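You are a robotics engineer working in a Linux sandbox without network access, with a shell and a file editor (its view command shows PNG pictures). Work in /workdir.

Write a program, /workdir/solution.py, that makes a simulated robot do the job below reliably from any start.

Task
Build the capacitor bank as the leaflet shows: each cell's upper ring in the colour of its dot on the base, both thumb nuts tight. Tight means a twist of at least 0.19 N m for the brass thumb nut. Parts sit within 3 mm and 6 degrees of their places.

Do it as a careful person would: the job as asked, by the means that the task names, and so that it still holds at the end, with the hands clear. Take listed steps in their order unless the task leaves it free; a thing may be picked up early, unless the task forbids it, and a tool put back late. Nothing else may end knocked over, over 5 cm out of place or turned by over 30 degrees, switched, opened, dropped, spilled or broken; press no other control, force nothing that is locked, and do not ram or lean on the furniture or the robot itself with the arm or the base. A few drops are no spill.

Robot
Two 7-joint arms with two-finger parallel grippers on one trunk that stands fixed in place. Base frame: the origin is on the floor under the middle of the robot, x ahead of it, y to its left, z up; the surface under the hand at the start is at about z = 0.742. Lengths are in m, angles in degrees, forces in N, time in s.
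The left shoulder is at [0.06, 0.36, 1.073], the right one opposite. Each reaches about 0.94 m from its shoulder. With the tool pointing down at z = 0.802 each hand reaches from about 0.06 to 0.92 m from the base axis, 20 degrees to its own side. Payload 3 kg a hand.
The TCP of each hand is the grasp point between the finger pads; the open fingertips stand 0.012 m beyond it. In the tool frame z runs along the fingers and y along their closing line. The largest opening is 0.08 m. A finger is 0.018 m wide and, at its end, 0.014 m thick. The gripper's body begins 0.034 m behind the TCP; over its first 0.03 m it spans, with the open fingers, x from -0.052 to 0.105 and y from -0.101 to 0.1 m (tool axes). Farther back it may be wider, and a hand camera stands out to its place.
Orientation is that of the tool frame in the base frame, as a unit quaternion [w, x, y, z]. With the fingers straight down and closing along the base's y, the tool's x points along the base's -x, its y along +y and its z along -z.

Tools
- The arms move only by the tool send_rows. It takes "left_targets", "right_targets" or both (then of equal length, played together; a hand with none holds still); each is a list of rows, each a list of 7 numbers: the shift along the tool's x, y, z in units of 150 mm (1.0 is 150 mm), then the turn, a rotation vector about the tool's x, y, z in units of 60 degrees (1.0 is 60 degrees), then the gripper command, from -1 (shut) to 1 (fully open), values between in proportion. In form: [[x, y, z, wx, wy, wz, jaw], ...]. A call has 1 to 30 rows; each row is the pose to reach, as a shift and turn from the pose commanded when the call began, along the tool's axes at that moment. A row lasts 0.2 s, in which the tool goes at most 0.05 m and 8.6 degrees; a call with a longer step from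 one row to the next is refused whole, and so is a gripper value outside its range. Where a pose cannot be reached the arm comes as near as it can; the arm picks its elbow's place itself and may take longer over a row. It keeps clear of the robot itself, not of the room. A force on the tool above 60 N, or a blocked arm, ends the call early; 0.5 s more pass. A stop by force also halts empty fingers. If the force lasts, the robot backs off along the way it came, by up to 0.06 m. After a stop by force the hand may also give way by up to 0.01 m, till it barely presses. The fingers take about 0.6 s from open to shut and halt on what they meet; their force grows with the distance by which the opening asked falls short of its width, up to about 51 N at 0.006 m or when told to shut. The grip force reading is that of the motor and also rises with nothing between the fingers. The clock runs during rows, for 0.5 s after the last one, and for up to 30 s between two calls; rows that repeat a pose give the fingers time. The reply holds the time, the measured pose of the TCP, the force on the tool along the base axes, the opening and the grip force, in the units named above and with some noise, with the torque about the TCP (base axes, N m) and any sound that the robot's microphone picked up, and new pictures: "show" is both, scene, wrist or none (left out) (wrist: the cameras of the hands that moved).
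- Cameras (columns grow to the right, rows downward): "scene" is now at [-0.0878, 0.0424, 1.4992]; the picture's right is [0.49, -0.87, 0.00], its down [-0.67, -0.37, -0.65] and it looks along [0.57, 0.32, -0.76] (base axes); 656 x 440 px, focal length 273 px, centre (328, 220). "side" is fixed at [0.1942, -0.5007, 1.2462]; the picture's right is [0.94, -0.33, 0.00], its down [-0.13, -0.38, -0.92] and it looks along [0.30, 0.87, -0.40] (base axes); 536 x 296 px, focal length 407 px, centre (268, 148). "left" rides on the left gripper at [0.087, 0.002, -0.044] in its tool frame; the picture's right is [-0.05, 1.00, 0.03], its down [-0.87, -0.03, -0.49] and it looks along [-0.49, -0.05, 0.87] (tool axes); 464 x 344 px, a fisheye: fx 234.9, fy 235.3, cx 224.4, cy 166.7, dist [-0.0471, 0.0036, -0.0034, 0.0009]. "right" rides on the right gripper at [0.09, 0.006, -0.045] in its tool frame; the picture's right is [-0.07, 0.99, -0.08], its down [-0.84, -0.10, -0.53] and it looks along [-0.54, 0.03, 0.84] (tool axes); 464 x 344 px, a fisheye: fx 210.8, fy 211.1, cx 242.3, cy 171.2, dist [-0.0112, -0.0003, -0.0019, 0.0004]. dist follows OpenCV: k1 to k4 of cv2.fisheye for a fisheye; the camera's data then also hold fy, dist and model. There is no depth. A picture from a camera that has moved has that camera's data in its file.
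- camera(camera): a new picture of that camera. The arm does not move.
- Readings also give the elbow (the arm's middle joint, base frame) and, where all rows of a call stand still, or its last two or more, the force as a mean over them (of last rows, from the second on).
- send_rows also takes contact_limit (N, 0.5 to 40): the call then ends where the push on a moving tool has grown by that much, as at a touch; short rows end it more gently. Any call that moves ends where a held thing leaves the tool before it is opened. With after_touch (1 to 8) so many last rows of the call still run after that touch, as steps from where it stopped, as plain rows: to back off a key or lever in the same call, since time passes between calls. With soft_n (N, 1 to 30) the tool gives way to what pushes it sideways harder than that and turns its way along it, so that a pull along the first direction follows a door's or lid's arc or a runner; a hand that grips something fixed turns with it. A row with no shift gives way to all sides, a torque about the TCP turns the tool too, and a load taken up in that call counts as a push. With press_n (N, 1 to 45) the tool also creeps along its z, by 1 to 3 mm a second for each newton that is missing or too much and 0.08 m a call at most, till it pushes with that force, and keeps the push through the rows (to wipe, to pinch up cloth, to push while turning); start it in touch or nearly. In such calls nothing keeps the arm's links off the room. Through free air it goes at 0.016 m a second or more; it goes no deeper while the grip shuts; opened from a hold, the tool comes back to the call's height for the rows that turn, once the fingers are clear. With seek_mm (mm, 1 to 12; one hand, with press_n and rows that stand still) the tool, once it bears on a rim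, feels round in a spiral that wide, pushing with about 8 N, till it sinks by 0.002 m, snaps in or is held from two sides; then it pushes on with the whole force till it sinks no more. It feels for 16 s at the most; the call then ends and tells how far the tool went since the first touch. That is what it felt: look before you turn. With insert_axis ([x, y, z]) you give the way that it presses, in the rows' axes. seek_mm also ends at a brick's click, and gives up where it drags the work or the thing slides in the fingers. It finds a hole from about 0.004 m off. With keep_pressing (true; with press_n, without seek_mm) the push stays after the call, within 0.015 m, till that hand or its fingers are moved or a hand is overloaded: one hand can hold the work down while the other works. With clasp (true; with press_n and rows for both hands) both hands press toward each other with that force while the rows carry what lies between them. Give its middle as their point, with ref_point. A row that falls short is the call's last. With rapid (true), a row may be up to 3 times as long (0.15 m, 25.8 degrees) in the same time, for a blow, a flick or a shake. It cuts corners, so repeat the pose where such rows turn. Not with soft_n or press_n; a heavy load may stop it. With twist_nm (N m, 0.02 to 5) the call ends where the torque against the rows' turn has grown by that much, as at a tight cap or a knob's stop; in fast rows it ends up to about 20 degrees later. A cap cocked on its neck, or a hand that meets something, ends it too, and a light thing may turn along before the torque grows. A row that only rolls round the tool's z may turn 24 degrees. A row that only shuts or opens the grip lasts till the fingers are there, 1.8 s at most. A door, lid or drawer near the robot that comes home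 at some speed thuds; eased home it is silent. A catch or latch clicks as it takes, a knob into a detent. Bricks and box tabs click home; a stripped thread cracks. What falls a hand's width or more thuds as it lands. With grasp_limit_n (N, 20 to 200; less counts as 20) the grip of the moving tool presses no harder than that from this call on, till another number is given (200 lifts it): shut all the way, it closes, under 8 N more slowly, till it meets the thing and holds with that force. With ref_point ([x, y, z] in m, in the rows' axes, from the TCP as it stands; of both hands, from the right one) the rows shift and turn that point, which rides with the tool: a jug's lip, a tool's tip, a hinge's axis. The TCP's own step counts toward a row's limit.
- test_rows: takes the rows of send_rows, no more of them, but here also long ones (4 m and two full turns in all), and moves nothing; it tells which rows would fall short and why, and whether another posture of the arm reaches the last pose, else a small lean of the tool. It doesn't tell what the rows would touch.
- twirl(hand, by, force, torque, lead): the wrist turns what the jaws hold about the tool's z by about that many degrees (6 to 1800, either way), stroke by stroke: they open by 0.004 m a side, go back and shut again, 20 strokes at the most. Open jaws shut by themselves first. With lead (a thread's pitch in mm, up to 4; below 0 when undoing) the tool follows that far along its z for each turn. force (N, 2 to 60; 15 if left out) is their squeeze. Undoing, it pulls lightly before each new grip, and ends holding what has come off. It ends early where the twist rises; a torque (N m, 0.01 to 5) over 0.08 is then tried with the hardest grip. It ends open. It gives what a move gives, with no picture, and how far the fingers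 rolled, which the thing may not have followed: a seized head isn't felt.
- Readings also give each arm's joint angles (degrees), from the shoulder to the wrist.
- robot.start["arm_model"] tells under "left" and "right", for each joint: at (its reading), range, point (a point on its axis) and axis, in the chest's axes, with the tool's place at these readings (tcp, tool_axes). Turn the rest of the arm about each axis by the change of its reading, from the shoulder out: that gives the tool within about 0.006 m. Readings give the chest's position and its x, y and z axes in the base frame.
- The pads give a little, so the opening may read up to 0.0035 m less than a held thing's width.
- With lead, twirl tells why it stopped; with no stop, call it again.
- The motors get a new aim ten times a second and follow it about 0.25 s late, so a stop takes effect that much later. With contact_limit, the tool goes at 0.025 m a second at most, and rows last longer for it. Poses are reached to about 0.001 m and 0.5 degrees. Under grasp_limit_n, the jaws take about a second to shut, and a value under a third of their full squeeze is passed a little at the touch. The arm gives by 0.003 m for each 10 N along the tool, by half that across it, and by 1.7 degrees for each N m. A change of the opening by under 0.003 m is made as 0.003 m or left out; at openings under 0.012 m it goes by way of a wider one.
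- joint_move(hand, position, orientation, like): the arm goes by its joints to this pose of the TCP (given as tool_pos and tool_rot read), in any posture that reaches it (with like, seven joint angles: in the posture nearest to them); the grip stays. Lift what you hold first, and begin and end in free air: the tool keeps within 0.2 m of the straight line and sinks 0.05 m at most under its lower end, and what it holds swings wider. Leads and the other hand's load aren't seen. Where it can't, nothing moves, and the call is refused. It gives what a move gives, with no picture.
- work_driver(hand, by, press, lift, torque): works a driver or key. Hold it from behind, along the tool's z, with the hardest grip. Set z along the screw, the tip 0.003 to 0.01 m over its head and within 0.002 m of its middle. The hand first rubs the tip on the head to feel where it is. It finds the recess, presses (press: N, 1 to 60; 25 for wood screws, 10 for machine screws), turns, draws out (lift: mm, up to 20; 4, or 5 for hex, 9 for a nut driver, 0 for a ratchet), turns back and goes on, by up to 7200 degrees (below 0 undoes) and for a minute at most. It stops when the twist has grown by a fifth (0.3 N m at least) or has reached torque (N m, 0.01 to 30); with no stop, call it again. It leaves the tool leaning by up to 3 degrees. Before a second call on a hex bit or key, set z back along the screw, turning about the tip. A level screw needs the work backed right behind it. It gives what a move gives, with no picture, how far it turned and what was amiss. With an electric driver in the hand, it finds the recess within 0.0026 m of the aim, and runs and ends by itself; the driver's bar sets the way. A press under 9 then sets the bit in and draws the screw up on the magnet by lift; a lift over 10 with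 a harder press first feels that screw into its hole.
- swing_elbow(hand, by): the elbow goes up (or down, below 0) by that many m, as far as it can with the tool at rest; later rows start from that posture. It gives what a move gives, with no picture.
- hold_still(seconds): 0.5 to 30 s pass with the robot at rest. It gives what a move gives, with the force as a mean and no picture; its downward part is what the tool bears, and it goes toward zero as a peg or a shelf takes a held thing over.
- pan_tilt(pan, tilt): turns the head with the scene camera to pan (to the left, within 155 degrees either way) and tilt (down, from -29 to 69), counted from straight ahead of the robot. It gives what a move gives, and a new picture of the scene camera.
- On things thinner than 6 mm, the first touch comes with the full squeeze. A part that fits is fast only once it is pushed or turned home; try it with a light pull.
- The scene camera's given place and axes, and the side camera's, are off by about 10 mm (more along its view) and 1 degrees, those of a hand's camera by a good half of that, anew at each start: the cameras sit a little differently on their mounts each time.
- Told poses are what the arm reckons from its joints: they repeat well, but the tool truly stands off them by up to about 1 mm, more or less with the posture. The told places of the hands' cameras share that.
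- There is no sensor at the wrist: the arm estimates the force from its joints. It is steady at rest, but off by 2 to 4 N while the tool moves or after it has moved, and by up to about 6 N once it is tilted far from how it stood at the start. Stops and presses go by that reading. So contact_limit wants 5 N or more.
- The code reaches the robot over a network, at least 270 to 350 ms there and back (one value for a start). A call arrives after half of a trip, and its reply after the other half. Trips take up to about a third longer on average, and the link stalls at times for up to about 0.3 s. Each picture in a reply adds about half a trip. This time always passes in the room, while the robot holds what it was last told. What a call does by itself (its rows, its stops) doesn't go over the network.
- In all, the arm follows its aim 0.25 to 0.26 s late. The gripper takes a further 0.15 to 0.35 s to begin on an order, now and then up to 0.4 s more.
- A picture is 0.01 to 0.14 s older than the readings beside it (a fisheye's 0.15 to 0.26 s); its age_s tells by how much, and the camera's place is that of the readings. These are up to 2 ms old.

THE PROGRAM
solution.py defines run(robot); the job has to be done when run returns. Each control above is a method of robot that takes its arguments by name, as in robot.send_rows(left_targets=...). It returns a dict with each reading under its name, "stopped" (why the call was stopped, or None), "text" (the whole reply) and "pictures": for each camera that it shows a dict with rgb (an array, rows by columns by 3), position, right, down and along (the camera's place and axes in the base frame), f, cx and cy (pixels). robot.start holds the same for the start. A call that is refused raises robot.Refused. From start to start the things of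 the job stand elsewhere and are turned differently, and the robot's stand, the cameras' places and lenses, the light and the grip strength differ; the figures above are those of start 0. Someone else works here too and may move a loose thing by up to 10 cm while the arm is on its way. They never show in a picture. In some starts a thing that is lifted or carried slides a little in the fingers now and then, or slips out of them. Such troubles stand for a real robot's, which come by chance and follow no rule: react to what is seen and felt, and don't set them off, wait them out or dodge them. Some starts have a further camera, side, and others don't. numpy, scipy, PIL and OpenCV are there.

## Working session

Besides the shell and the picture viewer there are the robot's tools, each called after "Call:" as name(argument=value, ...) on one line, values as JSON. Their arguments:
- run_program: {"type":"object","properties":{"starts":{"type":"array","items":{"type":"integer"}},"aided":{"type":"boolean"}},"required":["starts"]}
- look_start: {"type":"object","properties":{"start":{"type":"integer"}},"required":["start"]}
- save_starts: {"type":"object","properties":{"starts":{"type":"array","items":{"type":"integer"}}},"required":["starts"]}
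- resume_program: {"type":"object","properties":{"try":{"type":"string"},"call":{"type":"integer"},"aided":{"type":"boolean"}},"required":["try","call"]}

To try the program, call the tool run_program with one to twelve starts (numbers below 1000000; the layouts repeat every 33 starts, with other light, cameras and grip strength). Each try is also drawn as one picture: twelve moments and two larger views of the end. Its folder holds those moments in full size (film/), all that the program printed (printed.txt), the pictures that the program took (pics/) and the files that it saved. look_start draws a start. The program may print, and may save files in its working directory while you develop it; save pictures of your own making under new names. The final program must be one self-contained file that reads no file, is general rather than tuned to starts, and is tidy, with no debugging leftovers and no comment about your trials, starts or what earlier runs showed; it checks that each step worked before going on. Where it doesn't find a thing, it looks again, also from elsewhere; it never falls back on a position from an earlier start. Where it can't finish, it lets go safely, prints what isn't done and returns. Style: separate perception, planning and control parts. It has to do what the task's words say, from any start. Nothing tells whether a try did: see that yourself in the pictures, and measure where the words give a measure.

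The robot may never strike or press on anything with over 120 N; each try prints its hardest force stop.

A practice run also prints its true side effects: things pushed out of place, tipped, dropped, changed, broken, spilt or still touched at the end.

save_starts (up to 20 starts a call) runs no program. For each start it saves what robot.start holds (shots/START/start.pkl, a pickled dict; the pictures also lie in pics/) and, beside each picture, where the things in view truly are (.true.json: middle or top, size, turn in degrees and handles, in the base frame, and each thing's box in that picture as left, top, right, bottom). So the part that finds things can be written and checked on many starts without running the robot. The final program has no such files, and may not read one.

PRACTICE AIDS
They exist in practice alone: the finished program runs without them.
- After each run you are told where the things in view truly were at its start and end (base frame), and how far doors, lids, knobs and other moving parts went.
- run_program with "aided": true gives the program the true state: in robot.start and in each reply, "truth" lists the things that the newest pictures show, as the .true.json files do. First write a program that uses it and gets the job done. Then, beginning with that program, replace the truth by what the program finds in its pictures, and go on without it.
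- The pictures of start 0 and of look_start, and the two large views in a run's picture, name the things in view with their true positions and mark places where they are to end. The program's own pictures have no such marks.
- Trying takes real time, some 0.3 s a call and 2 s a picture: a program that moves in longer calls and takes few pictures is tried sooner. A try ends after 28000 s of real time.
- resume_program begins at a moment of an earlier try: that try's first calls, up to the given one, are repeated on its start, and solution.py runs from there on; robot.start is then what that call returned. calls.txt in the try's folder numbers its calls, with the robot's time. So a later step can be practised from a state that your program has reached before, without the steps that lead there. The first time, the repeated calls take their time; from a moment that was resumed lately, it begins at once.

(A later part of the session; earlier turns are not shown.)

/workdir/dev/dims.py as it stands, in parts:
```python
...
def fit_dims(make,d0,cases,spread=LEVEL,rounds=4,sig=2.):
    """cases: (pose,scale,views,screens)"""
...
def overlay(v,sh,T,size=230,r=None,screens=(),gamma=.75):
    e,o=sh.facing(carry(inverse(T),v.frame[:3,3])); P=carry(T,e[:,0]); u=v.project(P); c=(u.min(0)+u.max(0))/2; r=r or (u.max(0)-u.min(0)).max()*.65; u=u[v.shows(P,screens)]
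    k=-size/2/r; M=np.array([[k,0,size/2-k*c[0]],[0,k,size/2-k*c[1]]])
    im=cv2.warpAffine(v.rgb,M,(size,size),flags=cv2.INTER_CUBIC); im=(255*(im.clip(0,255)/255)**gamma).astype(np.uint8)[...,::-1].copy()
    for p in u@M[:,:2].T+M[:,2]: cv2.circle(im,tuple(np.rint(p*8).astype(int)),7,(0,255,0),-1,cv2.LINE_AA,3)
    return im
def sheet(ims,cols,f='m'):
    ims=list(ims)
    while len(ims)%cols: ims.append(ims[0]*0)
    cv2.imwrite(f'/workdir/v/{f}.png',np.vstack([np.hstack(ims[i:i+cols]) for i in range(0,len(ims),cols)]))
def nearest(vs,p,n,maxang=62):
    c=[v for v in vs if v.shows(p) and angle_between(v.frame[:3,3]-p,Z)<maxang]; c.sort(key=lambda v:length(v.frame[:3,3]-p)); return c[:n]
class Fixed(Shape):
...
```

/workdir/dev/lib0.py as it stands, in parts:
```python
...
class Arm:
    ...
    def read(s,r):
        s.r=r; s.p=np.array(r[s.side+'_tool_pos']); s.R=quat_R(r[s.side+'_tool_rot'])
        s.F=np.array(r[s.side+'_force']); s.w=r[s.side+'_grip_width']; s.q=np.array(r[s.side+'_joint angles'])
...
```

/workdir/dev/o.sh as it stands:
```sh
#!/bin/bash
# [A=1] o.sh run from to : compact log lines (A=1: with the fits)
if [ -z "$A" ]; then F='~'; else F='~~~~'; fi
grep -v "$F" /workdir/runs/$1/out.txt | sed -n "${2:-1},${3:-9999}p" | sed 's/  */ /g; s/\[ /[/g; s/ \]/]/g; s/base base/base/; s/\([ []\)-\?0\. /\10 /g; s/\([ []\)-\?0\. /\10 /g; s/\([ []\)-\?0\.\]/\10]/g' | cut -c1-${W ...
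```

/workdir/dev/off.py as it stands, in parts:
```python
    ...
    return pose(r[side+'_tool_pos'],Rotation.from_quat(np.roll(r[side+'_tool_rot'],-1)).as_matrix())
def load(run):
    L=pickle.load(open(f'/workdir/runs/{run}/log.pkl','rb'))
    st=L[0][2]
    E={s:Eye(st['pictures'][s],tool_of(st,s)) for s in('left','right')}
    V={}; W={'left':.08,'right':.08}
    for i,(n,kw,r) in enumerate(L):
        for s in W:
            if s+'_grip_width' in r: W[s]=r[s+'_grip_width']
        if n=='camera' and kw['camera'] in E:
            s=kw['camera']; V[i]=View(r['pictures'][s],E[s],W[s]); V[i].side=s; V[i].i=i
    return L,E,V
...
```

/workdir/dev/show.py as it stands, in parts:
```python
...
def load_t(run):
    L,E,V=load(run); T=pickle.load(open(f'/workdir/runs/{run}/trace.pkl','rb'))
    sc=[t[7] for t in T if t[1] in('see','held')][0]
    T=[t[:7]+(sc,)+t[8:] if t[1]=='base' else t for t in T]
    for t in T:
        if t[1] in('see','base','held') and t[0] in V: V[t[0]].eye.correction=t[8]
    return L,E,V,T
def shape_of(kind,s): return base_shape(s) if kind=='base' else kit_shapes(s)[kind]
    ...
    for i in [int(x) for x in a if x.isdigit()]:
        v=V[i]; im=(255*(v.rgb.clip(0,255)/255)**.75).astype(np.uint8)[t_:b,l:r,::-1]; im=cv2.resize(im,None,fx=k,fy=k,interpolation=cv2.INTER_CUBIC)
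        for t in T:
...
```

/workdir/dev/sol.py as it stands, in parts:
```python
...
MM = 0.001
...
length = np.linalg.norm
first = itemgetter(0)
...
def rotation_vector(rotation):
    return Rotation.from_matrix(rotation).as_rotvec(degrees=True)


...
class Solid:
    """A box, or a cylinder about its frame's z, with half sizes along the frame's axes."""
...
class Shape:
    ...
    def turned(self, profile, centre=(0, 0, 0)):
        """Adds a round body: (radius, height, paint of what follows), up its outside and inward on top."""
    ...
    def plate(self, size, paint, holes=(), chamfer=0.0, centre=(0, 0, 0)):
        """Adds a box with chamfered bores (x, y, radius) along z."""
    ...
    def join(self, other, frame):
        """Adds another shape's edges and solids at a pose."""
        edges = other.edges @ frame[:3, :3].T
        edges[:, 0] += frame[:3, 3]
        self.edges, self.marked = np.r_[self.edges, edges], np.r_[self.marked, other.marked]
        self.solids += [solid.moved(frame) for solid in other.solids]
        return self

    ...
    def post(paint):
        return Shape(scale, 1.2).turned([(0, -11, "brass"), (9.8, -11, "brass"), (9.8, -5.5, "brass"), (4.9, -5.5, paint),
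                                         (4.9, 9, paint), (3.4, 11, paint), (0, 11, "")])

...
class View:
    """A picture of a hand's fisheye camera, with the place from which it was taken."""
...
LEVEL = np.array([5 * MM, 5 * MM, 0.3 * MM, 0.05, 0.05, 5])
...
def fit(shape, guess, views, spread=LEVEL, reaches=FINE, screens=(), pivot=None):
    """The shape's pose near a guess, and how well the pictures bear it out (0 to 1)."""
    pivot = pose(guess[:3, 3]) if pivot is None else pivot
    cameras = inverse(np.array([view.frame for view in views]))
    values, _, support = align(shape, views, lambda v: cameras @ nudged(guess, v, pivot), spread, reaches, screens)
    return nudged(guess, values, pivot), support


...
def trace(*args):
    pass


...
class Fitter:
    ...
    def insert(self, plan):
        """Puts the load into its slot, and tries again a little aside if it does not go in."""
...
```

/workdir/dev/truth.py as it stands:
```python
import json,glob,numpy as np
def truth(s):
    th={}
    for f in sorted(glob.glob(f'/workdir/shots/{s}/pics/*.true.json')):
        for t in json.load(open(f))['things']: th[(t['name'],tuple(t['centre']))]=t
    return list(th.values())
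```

View /workdir/v/m.png

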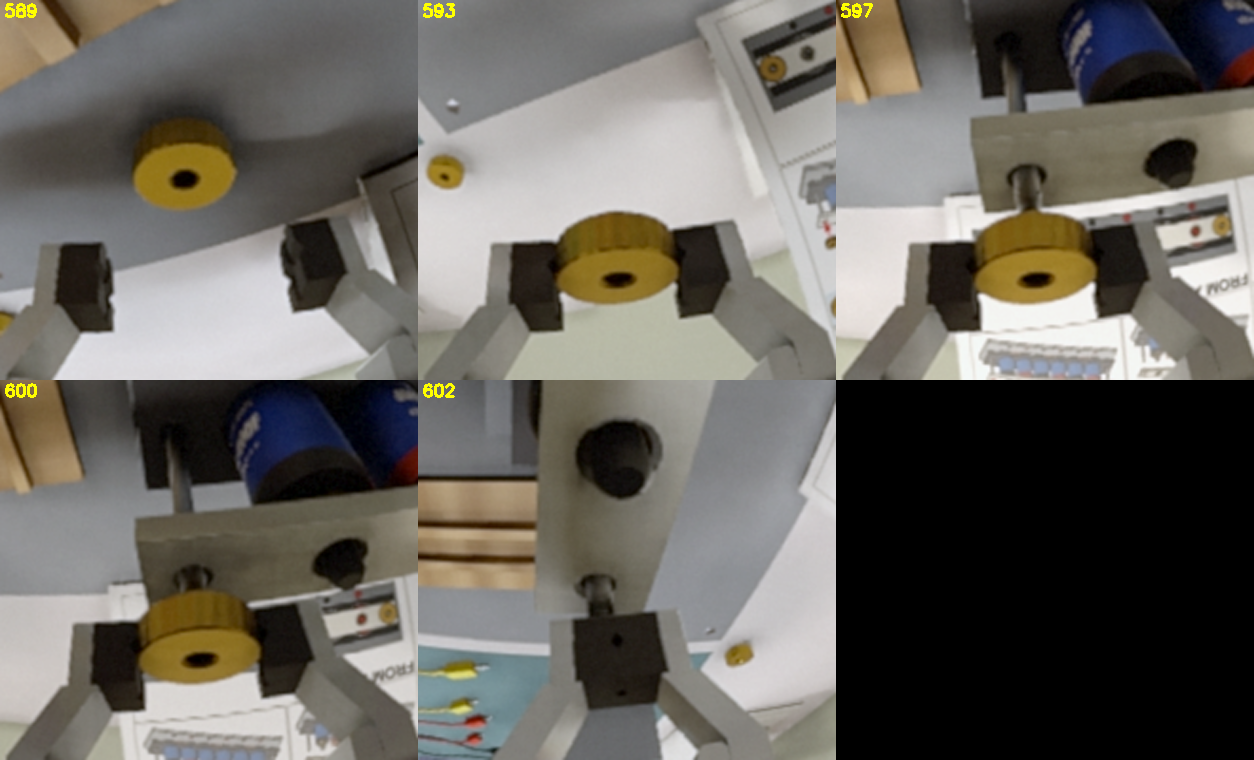

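```bash
cd /workdir && export OMP_NUM_THREADS=1 OPENBLAS_NUM_THREADS=1 && sed -i 's/        v=V\[i\]; im=/        i=min(j for j in V if j>=i); v=V[i]; im=/' dev/show.py && python3 dev/show.py 016_start20 crop=160,170,320,300 k=2.4 c=3 431 435 440 443 448 453
```

```text
(no output)
```

View /workdir/v/m.png

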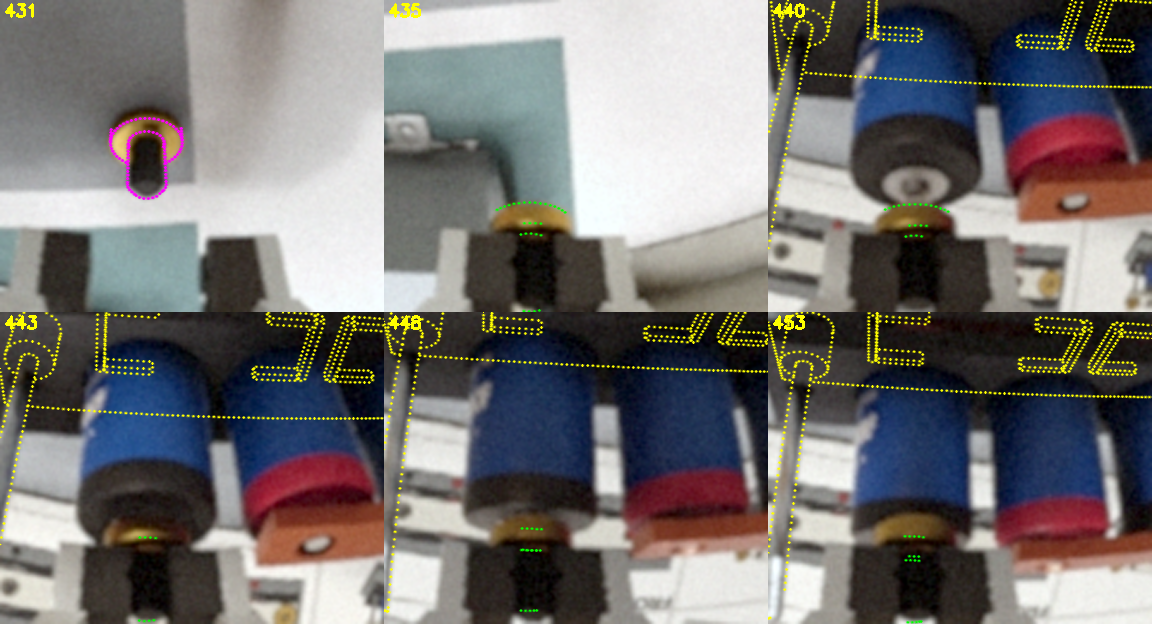

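```bash
cd /workdir && export OMP_NUM_THREADS=1 OPENBLAS_NUM_THREADS=1 && cat > dev/slips.py <<'E'
import sys,glob,pickle; sys.path.insert(0,'/workdir/dev')
from sol import *
np.set_printoptions(suppress=True, precision=1, linewidth=200)
for d in sorted(sum([glob.glob(f'/workdir/runs/{p}*') for p in sys.argv[1:]],[])):
    T=pickle.load(open(d+'/trace.pkl','rb')); n=0; out=[]
    for t in T:
        if t[1]=='see': n=0
        if t[1]=='plan': plan=t
        if t[1]=='held':
            n+=1; dv=(t[4]-t[3])[:3,3]*1e3; rv=rotation_vector(t[4][:3,:3]@t[3][:3,:3].T)
            R=(plan[3] if n==1 else plan[4])[:3,:3].T
            if n<=3 and 'post' not in t[2] and (length(dv)>1.8 or length(rv)>4): out.append(f"{t[0]} {t[2]}#{n} {R@dv} {(R@rv)[1]:.0f}d s{t[6]:.2f}")
    print(d.split('/')[-1],' '.join('; '.join(out).split()))
E
python3 dev/slips.py 016 013
```

```text
013_start1 93 link#1 [-1.9 0. 2. ] 0d s0.79; 299 link#1 [-0.2 -0.1 3.3] -0d s0.79; 1154 link#2 [-4.9 0.1 6.2] 14d s0.71; 1157 link#3 [-1. 0.2 11. ] 22d s0.73
013_start10 93 link#1 [ 0.7 -0.4 2.2] -0d s0.79; 101 link#3 [ 1.9 0.1 -1.3] 1d s0.68; 131 link#1 [-1.7 0.6 2.4] 0d s0.83; 569 link#1 [-1.4 -2.2 2.3] -0d s0.71; 939 link#1 [-2.8 -1.3 2.4] -2d s0.65; 947 link#3 [-2.8 0. 6.9] 18d s0.66
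013_start12 90 link#1 [-1.9 1.5 1.8] 0d s0.78; 265 link#1 [-0.5 0.4 3.1] -0d s0.78; 328 link#1 [ 0.1 -0.1 1.9] 1d s0.80; 417 cell#1 [ 0.9 -1.9 2. ] 4d s0.34; 420 cell#2 [-1.3 0.6 -2.2] 4d s0.25
013_start2 93 link#1 [-1.1 0.1 1.6] 0d s0.77; 473 link#2 [-1.9 -0. 1.2] -0d s0.81; 597 link#2 [-2. 0.1 1.3] -1d s0.81; 715 link#2 [-2.5 0. 6.5] 18d s0.75; 718 link#3 [ 4.6 0. -5.7] -10d s0.70; 961 link#1 [-1.6 0.2 0.8] -1d s0.70
013_start26 98 link#3 [ 3. 0.3 -2. ] 1d s0.62; 205 link#1 [-1.7 0.5 1.2] -0d s0.83; 252 link#1 [-1.1 0.7 1.2] -0d s0.76; 399 cell#1 [ 7.2 -1.8 10.3] 13d s0.34; 402 cell#2 [ 7.4 1.9 10. ] 17d s0.36
013_start5 680 link#1 [-2.3 0.3 1.6] -2d s0.71; 682 link#2 [ 3.1 0.1 -1.7] 1d s0.63; 687 link#3 [-4.2 0. 10. ] 25d s0.70; 792 link#2 [-2.7 0.1 1.3] -4d s0.66; 798 link#3 [ 1.6 0. -0.8] 3d s0.73; 844 link#2 [-3.2 -0.1 1.9] -4d s0.62
013_start8 96 link#1 [2. 0.2 3.2] -0d s0.79; 134 link#1 [1.2 0.2 2.6] -0d s0.80; 772 link#2 [-2.8 -0.2 1.5] -2d s0.67; 778 link#3 [ 2. 0. -1.1] 1d s0.78; 832 link#2 [-7. -0.1 4.7] -20d s0.66; 835 link#3 [ 4.7 0.1 -6.4] 19d s0.71
013_start9 185 link#1 [ 1.9 -1.6 0.4] 0d s0.78; 223 link#1 [ 1.9 -0.9 0.4] 0d s0.77; 462 link#2 [ 0.5 -0. 0.6] -13d s0.58; 465 link#3 [-2.8 -0. 1.5] -3d s0.68; 702 link#2 [ 1. -0. 1.3] -8d s0.56; 705 link#3 [-4.2 -0. 6.4] 15d s0.65; 828 link#3 [2. 0.2 6.7] 14d s0.79
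016_start14 190 link#3 [-2.4 0.2 -0.4] -5d s0.60; 477 link#1 [1.3 0.4 3.1] 0d s0.90; 503 link#2 [ 2.2 0.4 -1.4] 1d s0.75; 505 link#3 [-2.7 -0.4 1.7] -1d s0.74; 573 bar#1 [-0.4 0.3 3.5] -0d s0.83; 648 nut#2 [ 2.3 0.2 -1.4] 2d s0.88; 671 nut#1 [-0. 1.7 0.8] -0d s0.67; 673 nut#2 [-3.6 0.1 3.2] 4d s0.30; 708 nut#1 [-9. -0. 4.7] 5d s0.67; 710 nut#2 [3.7 0.1 3.9] -3d s0.53; 732 nut#1 [-3.3 0.3 1.2] 1d s0.77; 734 nut#2 [ 2.1 0.1 -1.2] 0d s0.82; 751 nut#3 [0.7 0.4 3. ] 1d s0.87
016_start15 136 link#1 [ 1.3 0.4 -1.4] 0d s0.87; 392 cell#3 [ 6.8 -0.1 -2.7] 4d s0.71; 684 nut#1 [-2.3 0.2 2.4] 8d s0.76; 686 nut#2 [-3.6 -0.2 3.1] -6d s0.68; 763 nut#1 [ 2.2 0.1 -2.3] 6d s0.71; 777 nut#1 [ 1.6 0.2 -1.1] 1d s0.86
016_start16 
016_start18 360 cell#1 [ 1.6 0.4 -1.2] -0d s0.85; 600 nut#1 [-2.2 0.2 1.5] -3d s0.78; 602 nut#2 [ 2.2 0.2 -1.5] 3d s0.84
016_start19 
016_start20 195 cell#1 [-0.1 0.2 2.1] 2d s0.68; 250 cell#2 [3.3 0.2 6.2] 13d s0.77; 252 cell#3 [-4.2 0.1 -5.4] -12d s0.82; 277 cell#1 [-0.8 0.6 0.4] -6d s0.88
```

```bash
cd /workdir && export OMP_NUM_THREADS=1 OPENBLAS_NUM_THREADS=1 && python3 dev/calls.py 016_start19 503 520; A=1 dev/o.sh 016_start19 | awk -F'[][]' '$2>=490 && $2<=512' | cut -c1-90; python3 dev/show.py 016_start19 raw crop=0,100,464,344 k=1.4 c=2 487 490 506 509
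```

```text
503 joint r [] t1183 p[490.7 173.3 894.1] yaw99 z[0.1 0.2] F[0.4 0.4 -2.9] w29.5 
504 send_ r [5, 10] t1185 p[490.3 175. 868.9] yaw99 z[0.1 -0.1] F[0.7 1.2 -1.6] w29.5 
506 send_ r [3, 10] t1187 p[490.2 175.1 866.4] yaw99 z[0.1 -0.1] F[0.4 0.9 -0.9] w29.5 
507 send_ r [10, 10] t1190 p[491.2 176. 860.8] yaw99 z[0.1 -0.1] F[1.2 1.5 -1.6] w29.5 stopped in row 10 (right hand): the force on the t
509 send_ r [2, 20] t1192 p[491.1 175.9 869.] yaw99 z[0.1 -0.1] F[0.9 1.4 -3.7] w29.5 
511 send_ r [3, 10] t1194 p[490.8 177.4 866.3] yaw99 z[0.1 -0.1] F[1.3 0.6 -2.5] w29.5 
512 send_ r [10, 10] t1196 p[491.6 176.7 861.3] yaw99 z[0.2 0.] F[2.6 -0.2 -2.] w29.5 stopped in row 9 (right hand): the force on the to
514 send_ r [2, 20] t1198 p[491. 177.7 869.6] yaw99 z[0.1 -0.1] F[0.4 1.8 -3.6] w29.5 
516 send_ r [3, 10] t1200 p[491.4 175.3 865.8] yaw99 z[0.1 -0.1] F[1.2 2. -2.7] w29.5 
517 send_ r [10, 10] t1203 p[492.1 176.1 860.7] yaw99 z[0.1 -0.1] F[1.1 1.2 -2.5] w29.5 stopped in row 10 (right hand): the force on the t
519 send_ r [2, 20] t1205 p[492. 175.7 869.5] yaw99 z[0.1 -0.1] F[1.3 0.8 -3.9] w29.5 
 [491] ~base d [0.3 0.1 -0.2] r [0 0.1 0] sup 0.77 0.00
 [491] ~base d [0.6 -0.6 -0.6] r [0 0 0] sup 0.74 0.00
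 [491] ~see black post d [-0.2 -0.6 0] r [0 0 0] sup 0.84 0.51
 [491] ~see black post d [0.1 0.2 -1.7] r [1.4 0.2 -1.7] sup 0.83 0.50
 [491] ~see black post d [-0.4 -0.4 1.1] r [2.2 0.7 -0.6] sup 0.68 0.30
 [491] black post [0.7 0 0] [0.6 -0.3 0]
 [491] t=1156 cost 0.2 at [338.1 101.59 735.44] tilt 0/0 grip [0 0 9.24]
 [494] ~see bar d [0.1 -1.4 0] r [0 0 -0.1] sup 0.83 0.68
 [494] ~see bar d [0.1 -1.4 0] r [0 0 -0.1] sup 0.83 0.68
 [496] ~see bar d [-1.1 2.6 -1.3] r [0 0 0] sup 0.87 0.68
 [496] ~see bar d [-1.1 2.6 -1.3] r [0 0 0] sup 0.87 0.68
 [498] grip 29.5 29.8 14.0
 [500] ~held bar d [0.7 0.7 -0.4] r [-0.1 -0.2 0.2] sup 0.82 0.00
 [502] ~held bar d [0.5 0 0] r [0 0 0] sup 0.83 0.00
 [502] ~base d [-0.8 0.3 -0.5] r [0 0 0] sup 0.72 0.00
 [505] ~held bar d [0.4 0 0] r [0 0 0] sup 0.84 0.00
 [505] ~base d [0 0 0] r [0 0 0] sup 0.00 0.00
 [508] ~held bar d [1.2 0 0] r [0 0.1 0] sup 0.84 0.00
 [508] ~base d [0 0 0] r [0 0 0] sup 0.00 0.00
 [508] sink [0.8 0.8 16.3] True miss [1. 16.4 0.1]
 [510] ~held bar d [0.6 0 0] r [0 0 0] sup 0.82 0.00
 [510] ~base d [0 0 0] r [0 0 0] sup 0.00 0.00
```

View /workdir/v/m.png

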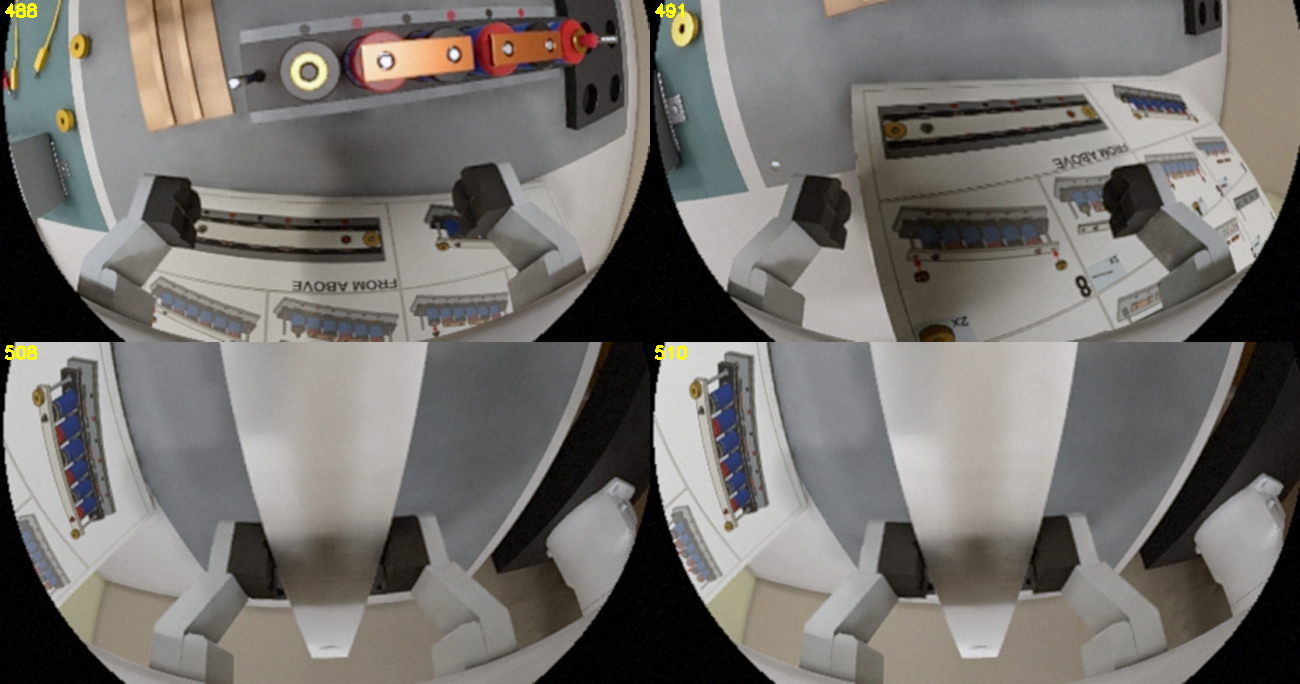

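```bash
cd /workdir && export OMP_NUM_THREADS=1 OPENBLAS_NUM_THREADS=1 && python3 dev/show.py 016_start15 raw crop=170,170,330,300 k=1.6 c=5 640 642 644 646 648 && cp v/m.png v/a.png && python3 dev/show.py 016_start18 raw crop=170,170,330,300 k=1.6 c=5 604 607 609 611 613 557 560 562 564 && cp v/m.png v/b.png && python3 dev/show.py 016_start14 raw crop=170,170,330,300 k=1.6 c=5 607 609 611 613 617 && python3 -c "
import cv2,numpy as np
cv2.imwrite('v/m.png',np.vstack([cv2.imread(f'v/{x}.png') for x in 'abm']))"; python3 - <<'E'
import pickle
for s in (14,15,18):
    L=pickle.load(open(f'/workdir/runs/016_start{s}/log.pkl','rb'))
    print(s,[(i,r['fingers rolled'],r['strokes'],round(r[kw['hand']+'_grip_width']*1e3)) for i,(n,kw,r) in enumerate(L) if n=='twirl'])
E
```

```text
14 [(608, 1000.0, 7, 37), (610, 900.0, 6, 36), (612, 900.0, 6, 36), (614, 720.0, 6, 36), (616, 476.0, 8, 37), (757, 670.0, 4, 0)]
15 [(601, 260.0, 2, 0), (641, 960.0, 6, 43), (643, 890.0, 6, 42), (645, 900.0, 6, 42), (647, 609.0, 6, 42), (785, 970.0, 6, 43), (787, 900.0, 6, 43), (789, 309.0, 7, 42)]
18 [(561, 1080.0, 7, 40), (563, 171.0, 2, 25), (608, 1000.0, 7, 40), (610, 900.0, 6, 59), (612, 169.0, 3, 39)]
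```

View /workdir/v/m.png

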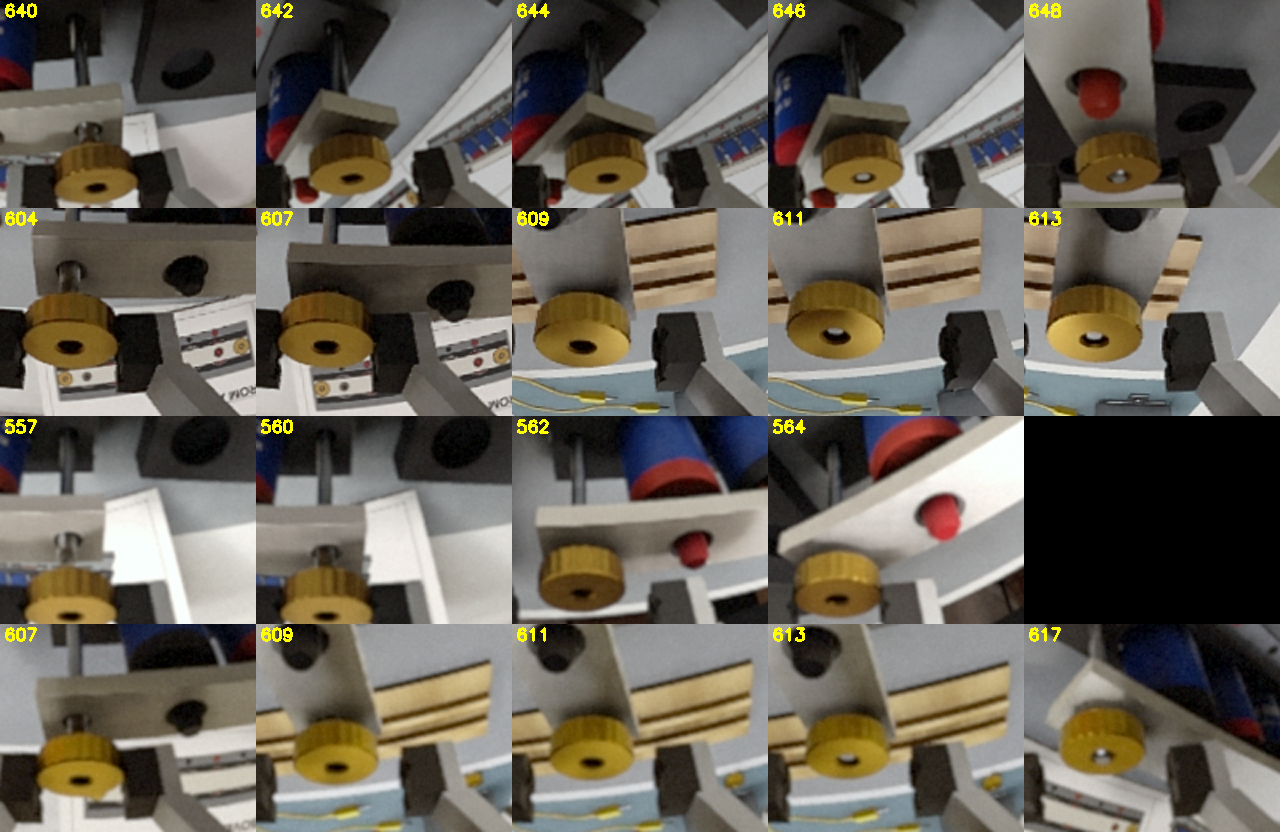

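```bash
cd /workdir
cat dev/dims.py; sed -n 1,40p dev/dimfit.py
```

```text
from off import *
from scipy.spatial import cKDTree
def truth_pose(t):
    R=turn(Z,t['turn'] if 'turn' in t else t['yaw'])
    if 'cell' in t['name'] and 'frame' not in t['name']: R=R@turn(X,t.get('tilt',0))
    return pose(t['centre'],R)
def fit_dims(make,d0,cases,spread=LEVEL,rounds=4,sig=2.):
    """cases: (pose,scale,views,screens)"""
    d=np.array(d0,float); cases=[list(c) for c in cases]
    for it in range(rounds):
        H=np.eye(len(d))/sig**2; g=(d-d0)/sig**2; sup=[]
        for c in cases:
            T,s,views,scr=c; sh=make(d,s); T,su=fit(sh,T,views,spread,(3,2,2),scr); c[0]=T; sup.append(su)
            dP=np.stack([(make(d+e*1e-4,s).edges[:,0]-sh.edges[:,0])*1e4 for e in np.eye(len(d))]); tree=cKDTree(sh.edges[:,0])
            J=[];r=[];w=[]
            for v in views:
                m=match_edges(v,sh,inverse(v.frame)@T,2.5,scr)
                if not m: continue
                f=lambda T,P:(v.project(carry(T,P))*m.across).sum(1)-m.found
                i=tree.query(m.points)[1]; r0=f(T,m.points)
                J.append(np.stack([(f(T,m.points+1e-2*p[i])-r0)*100 for p in dP]+[(f(nudged(T,e*1e-3,pose(T[:3,3])),m.points)-r0)*1e3 for e in np.diag(spread)],1)); r.append(r0); w.append(m.trust/(1+(r0/.7)**2)**1.5)
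            if not J: continue
            J,r,w=np.vstack(J),np.concatenate(r),np.concatenate(w); A=(J.T*w)@J; b=(J.T*w)@r; n=len(d); A[n:,n:]+=np.eye(6)
            S=A[:n,n:]@inverse(A[n:,n:]); H+=A[:n,:n]-S@A[n:,:n]; g+=b[:n]-S@b[n:]
        d=d-1.3*np.linalg.solve(H,g)
    print(d.round(2),'+-',np.sqrt(np.diag(inverse(H))).round(2),'support',np.percentile(sup,[0,20,50,100]).round(2))
    return d,cases
def overlay(v,sh,T,size=230,r=None,screens=(),gamma=.75):
    e,o=sh.facing(carry(inverse(T),v.frame[:3,3])); P=carry(T,e[:,0]); u=v.project(P); c=(u.min(0)+u.max(0))/2; r=r or (u.max(0)-u.min(0)).max()*.65; u=u[v.shows(P,screens)]
    k=-size/2/r; M=np.array([[k,0,size/2-k*c[0]],[0,k,size/2-k*c[1]]])
    im=cv2.warpAffine(v.rgb,M,(size,size),flags=cv2.INTER_CUBIC); im=(255*(im.clip(0,255)/255)**gamma).astype(np.uint8)[...,::-1].copy()
    for p in u@M[:,:2].T+M[:,2]: cv2.circle(im,tuple(np.rint(p*8).astype(int)),7,(0,255,0),-1,cv2.LINE_AA,3)
    return im
def sheet(ims,cols,f='m'):
    ims=list(ims)
    while len(ims)%cols: ims.append(ims[0]*0)
    cv2.imwrite(f'/workdir/v/{f}.png',np.vstack([np.hstack(ims[i:i+cols]) for i in range(0,len(ims),cols)]))
def nearest(vs,p,n,maxang=62):
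    c=[v for v in vs if v.shows(p) and angle_between(v.frame[:3,3]-p,Z)<maxang]; c.sort(key=lambda v:length(v.frame[:3,3]-p)); return c[:n]
class Fixed(Shape):
    def steps(self,start,end,coarse=1):
        count=max(1,round(round(length(np.subtract(end,start)),2)/self.spacing/coarse+.0137)); return np.linspace(start,end,2*count+1)[1::2]
import sys,os; sys.path.insert(0,'/workdir/dev')
from dims import *
print(truth(0)[0],truth(0)[1])
D=[(int(r.split('start')[1]),)+survey(r)[2:] for r in SURVEYS]
for n in('blue cell','link','frame','bar','red t','nut'):
    print(n,np.mean([np.array(t['size'])/o['left'][0][1] for s,vs,o in D for t in truth(s) if n in t['name']],0)*1e3,np.median([(t['centre'][2]-o['left'][0][0][2,3])/o['left'][0][1] for s,vs,o in D for t in truth(s) if n in t['name']])*1e3)
def cases(name,n=5,f=lambda t:True,k=9):
    return [(truth_pose(t),o['left'][0][1],nearest(vs,np.array(t['centre']),n),()) for s,vs,o in D for t in [t for t in truth(s) if name in t['name'] and f(t)][:k]]
mk={'link':(lambda d,s:Shape(s).plate(d[:3],'copper',[(-d[3],0,d[4]),(d[3],0,d[4])]),[68,20,6,21,5]),
'frame':(lambda d,s:Shape(s,4).plate(d[:3],'dark',[(x,0,d[3]) for x in SEATS]+[(-d[4],0,d[5]),(d[4],0,d[5])]),[308,50.1,9,19,142,4.5]),
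'bar':(lambda d,s:Shape(s,4).plate(d[:3],'white',[(-d[3],0,d[4]),(d[3],0,d[4]),(-d[5],0,d[6]),(d[5],0,d[6])]),[308,28,8,105,6.5,142,4.5]),
'nut':(lambda d,s:Shape(s).turned([(0,-6.5,'b'),(d[0],-6.5,'b'),(d[0],d[1],'b'),(d[2],d[1],'b'),(d[2],d[3],'b'),(d[4],d[3],''),(0,d[3],'')]),[7,-1.6,13,6.5,3.2]),
'red t':(lambda d,s:Shape(s).turned([(0,-11,'b'),(d[0],-11,'b'),(d[0],d[1],'b'),(d[2],d[1],'r'),(d[2],d[3]-2,'r'),(d[2]-1.5,d[3],'r'),(0,d[3],'')]),[10,-7,4.7,11]),
}
def cell(d,s):
    R,H,ring,disc,stud,top=d
    half=[(0,top,'metal'),(stud,top,'metal'),(stud,H,'metal'),(disc,H,'ring'),(R-1.5,H,'ring'),(R,H-1.5,'ring'),(R,ring,'blue')]
    return Shape(s,3).turned([(r,-z,p) for r,z,p in half]+[(r,z,p) for (r,z,_),(_,_,p) in zip(half[::-1],half[-2::-1]+[(0,0,'')])])
mk['blue cell']=(cell,[17.5,31,23,8,3,39])
ims=[]
for n,(m,d0) in mk.items():
    print(n,end=' '); d,cs=fit_dims(m,d0,cases(n,f=lambda t:n!='blue cell' or t['tilt']==90,k=2),spread=LEVEL*[1,1,2,1,1,1])
    cs.sort(key=lambda c:length(c[2][0].frame[:3,3]-c[0][:3,3]) if c[2] else 9)
    ims+=[overlay(c[2][0],m(d,c[1]),c[0],300) for c in cs[:3]]
sheet(ims,6)
```

```bash
cd /workdir && export OMP_NUM_THREADS=1 OPENBLAS_NUM_THREADS=1 && cat > dev/dimfit2.py <<'E'
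import sys,os; sys.path.insert(0,'/workdir/dev')
from show import *
C={}; ims=[]
for s in (14,15,16,18,19,20):
    L,E,V,T=load_t(f'016_start{s}'); st=[t for t in T if t[1]=='state']; D=st[0][2]; sv=[V[i] for i in V if i<st[0][0]]; done=set(); row=[]
    for k,t in enumerate(T):
        if t[1]=='held' and T[k-1][1]=='see' and T[k-4][1]=='see' and t[0]<620:
            kind=t[2]; g=T[k-4][3]; two=[V[T[k-3][0]],V[T[k-1][0]]]; scr=[Solid(*x) for x in T[k-1][5]]; sh=shape_of(kind,D['scale'])
            f,su=fit(sh,T[k-1][4],two,np.array([5*MM,5*MM,3*MM,.05,.05,5]),(4,3,2,2,2),scr)
            row.append(f"{kind[:3]} {(f[2,3]-D['bench'])/D['scale']*1e3:.1f}/{(g[2,3]-D['bench'])/D['scale']*1e3:.1f}")
            C.setdefault(kind.split()[-1],[]).append((g,D['scale'],nearest(sv,g[:3,3],4)+two,scr))
    print(s,round(D['scale'],3),' '.join(row))
mk={'bar':(lambda d,s:Fixed(s,4).plate(d[:3],'white',[(-d[3],0,d[4]),(d[3],0,d[4]),(-d[5],0,d[6]),(d[5],0,d[6])],d[7]),[308,28,8,105,5.8,142,3.8,1.5]),
'nut':(lambda d,s:Fixed(s,1.53).turned([(0,-6.5,'b'),(d[0],-6.5,'b'),(d[0],d[1],'b'),(d[2],d[1],'b'),(d[2],d[3],'b'),(d[4],d[3],''),(0,d[3],'')]),[7,-2.5,12.6,6.5,3.3]),
'post':(lambda d,s:Fixed(s,1.23).turned([(0,-11,'b'),(d[0],-11,'b'),(d[0],d[1],'b'),(d[2],d[1],'r'),(d[2],d[3]-2,'r'),(d[2]-1.5,d[3],'r'),(0,d[3],'')]),[9.8,-5.5,4.9,11])}
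for n,(m,d0) in mk.items():
    print(n,len(C[n]),end=' '); d,cs=fit_dims(m,d0,C[n],spread=LEVEL*[1,1,.3,1,1,1])
    print('  two',end=' '); d,cs=fit_dims(m,d0,[(a,b,c[-2:],e) for a,b,c,e in C[n]],spread=LEVEL*[1,1,5,1,1,1])
    if n!='bar': ims+=[overlay(c[2][-1],m(d,c[1]),c[0],240) for c in cs[:5]]
sheet(ims,5)
E
python3 dev/dimfit2.py
```

```text
bash:  5527 Killed                     python3 dev/dimfit2.py
```

View /workdir/v/m.png

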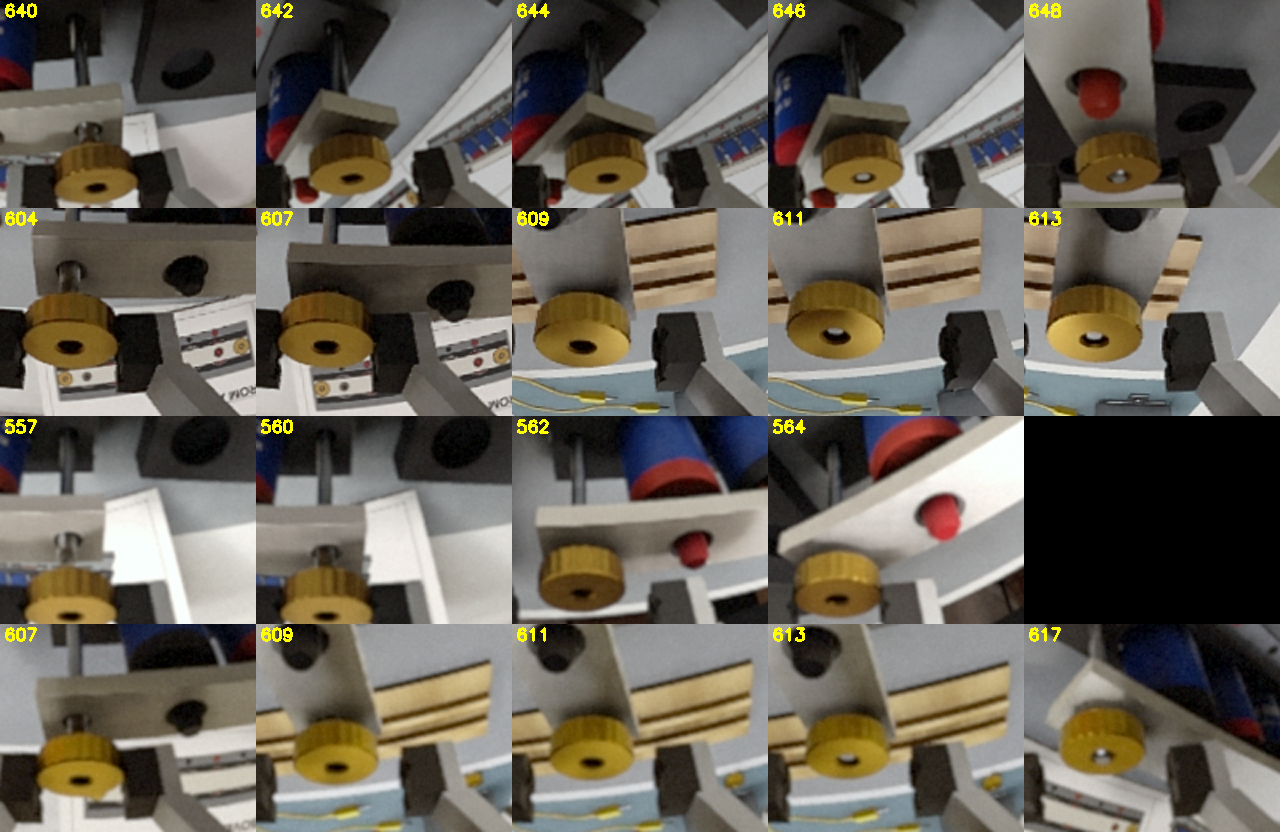

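```bash
cd /workdir && export OMP_NUM_THREADS=1 OPENBLAS_NUM_THREADS=1 && free -g | head -2; df -h /workdir | tail -1; du -sh runs; python3 - <<'E'
import re
s=open('dev/off.py').read()
s=s.replace("def load(run):","""class Lazy(dict):
    def __getitem__(s,i):
        v=dict.__getitem__(s,i)
        if isinstance(v,tuple): side=v[3]; v=View(*v[:3]); v.side=side; v.i=i; s[i]=v
        return v
    def values(s): return [s[i] for i in s]
def load(run):""").replace("V={}; W=","V=Lazy(); W=").replace("V[i]=View(r['pictures'][s],E[s],W[s]); V[i].side=s; V[i].i=i","V[i]=(r['pictures'][s],E[s],W[s],s)")
open('dev/off.py','w').write(s)
E
python3 dev/dimfit2.py
```

```text
               total        used        free      shared  buff/cache   available
Mem:               3           0           3           0           0           3
/dev/vda        252G  5.5G   76G   7% /
3.6G	runs
14 0.944 lin 18.3/20.2 lin 18.0/19.7 lin 17.2/18.6 fra 4.7/4.5 cel 18.0/17.5 cel 18.6/17.5 cel 17.6/17.5 cel 17.9/23.5 cel 43.8/41.9 cel 43.9/41.8 cel 43.8/42.3 cel 17.7/17.5 lin 20.3/22.0 lin 18.2/19.9 red 11.9/11.0 bla 10.9/11.0 bar 2.9/4.0 nut 6.4/6.5
15 1.081 lin 15.6/15.3 lin 15.9/14.7 lin 14.7/14.9 fra 4.7/4.5 cel 43.5/43.6 cel 17.3/17.5 cel 17.8/17.5 cel 17.9/17.5 cel 43.8/43.2 cel 43.5/42.9 cel 18.3/17.5 cel 17.4/17.5 lin 15.9/15.0 lin 15.8/14.2 red 12.3/11.0 bla 12.0/11.0 bar 3.5/4.0 nut 6.9/6.5
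16 1.06 lin 16.2/15.5 lin 15.8/16.0 lin 15.4/15.3 fra 4.4/4.5 cel 17.8/17.5 cel 18.6/17.5 cel 17.5/17.5 cel 17.7/17.5 cel 17.6/17.5 cel 44.0/42.3 cel 44.3/42.9 cel 43.9/43.0 lin 15.9/15.5 lin 16.5/15.3 lin 3.2/3.0 bla 12.6/11.0 red 10.1/11.0
18 1.007 lin 17.1/16.1 lin 16.9/16.6 lin 15.9/16.4 fra 4.6/4.5 cel 17.9/17.5 cel 17.6/17.5 cel 17.7/17.5 cel 16.7/17.5 cel 18.3/17.5 cel 44.6/43.1 cel 44.4/39.0 cel 43.8/42.8 lin 17.0/16.8 lin 16.7/17.3 bla 12.2/11.0 red 11.7/11.0 bar 3.6/4.0 nut 6.7/6.5 nut 7.4/6.5
19 1.065 lin 14.8/14.2 lin 14.9/14.0 lin 15.0/13.9 fra 4.2/4.5 cel 17.1/17.5 cel 17.3/17.5 cel 17.9/17.5 cel 17.6/17.5 cel 17.6/20.0 cel 17.0/17.5 cel 43.2/43.1 cel 43.7/42.8 cel 43.4/43.8 lin 14.4/14.5 lin 14.5/14.2 red 11.0/11.0 bla 6.9/11.0 bar 2.7/4.0
20 0.93 lin 18.3/18.2 lin 18.2/18.9 lin 18.0/19.3 fra 3.9/4.5 cel 18.1/17.5 cel 17.2/17.5 cel 17.6/17.5 cel 17.2/17.5 cel 17.1/17.5 cel 17.4/17.5 cel 43.2/42.6 cel 42.9/43.6 cel 43.3/42.6 lin 17.8/19.2 lin 18.1/18.7 bla 9.8/11.0 red 11.3/11.0
bar 4 [308.4   27.76   6.7  105.06   6.95 142.     4.23  -0.28] +- [0.29 0.04 0.13 0.06 0.06 0.08 0.07 0.07] support [0.58 0.71 0.84 0.92]
  two [309.29  27.88   6.27 104.69   6.65 141.8    3.99  -0.09] +- [0.91 0.07 0.46 0.19 0.1  0.32 0.17 0.11] support [0.72 0.85 0.94 0.96]
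nut 4 [ 6.98 -2.27 12.33  6.91  3.8 ] +- [1.3  0.15 0.03 0.09 0.07] support [0.77 0.78 0.79 0.91]
  two [ 7.   -2.4  12.44  6.57  3.92] +- [2.   0.68 0.05 0.67 0.07] support [0.81 0.84 0.87 0.87]
post 12 [ 9.61 -4.89  4.99 10.87] +- [0.02 0.07 0.02 0.09] support [0.58 0.77 0.84 0.88]
  two [ 9.93 -5.8   5.01 10.58] +- [0.03 0.1  0.03 0.12] support [0.69 0.79 0.83 0.9 ]
```

```bash
cd /workdir && export OMP_NUM_THREADS=1 OPENBLAS_NUM_THREADS=1 && python3 dev/show.py 016_start19 crop=120,0,370,344 k=1.25 c=4 494 496 500 && cp v/m.png v/a.png && python3 dev/show.py 016_start19 raw crop=200,0,290,124 k=3.47 c=4 496 && python3 -c "
import cv2,numpy as np
cv2.imwrite('v/m.png',np.hstack([cv2.imread(f'v/{x}.png')[:430] for x in 'am']))"
```

```text
(no output)
```

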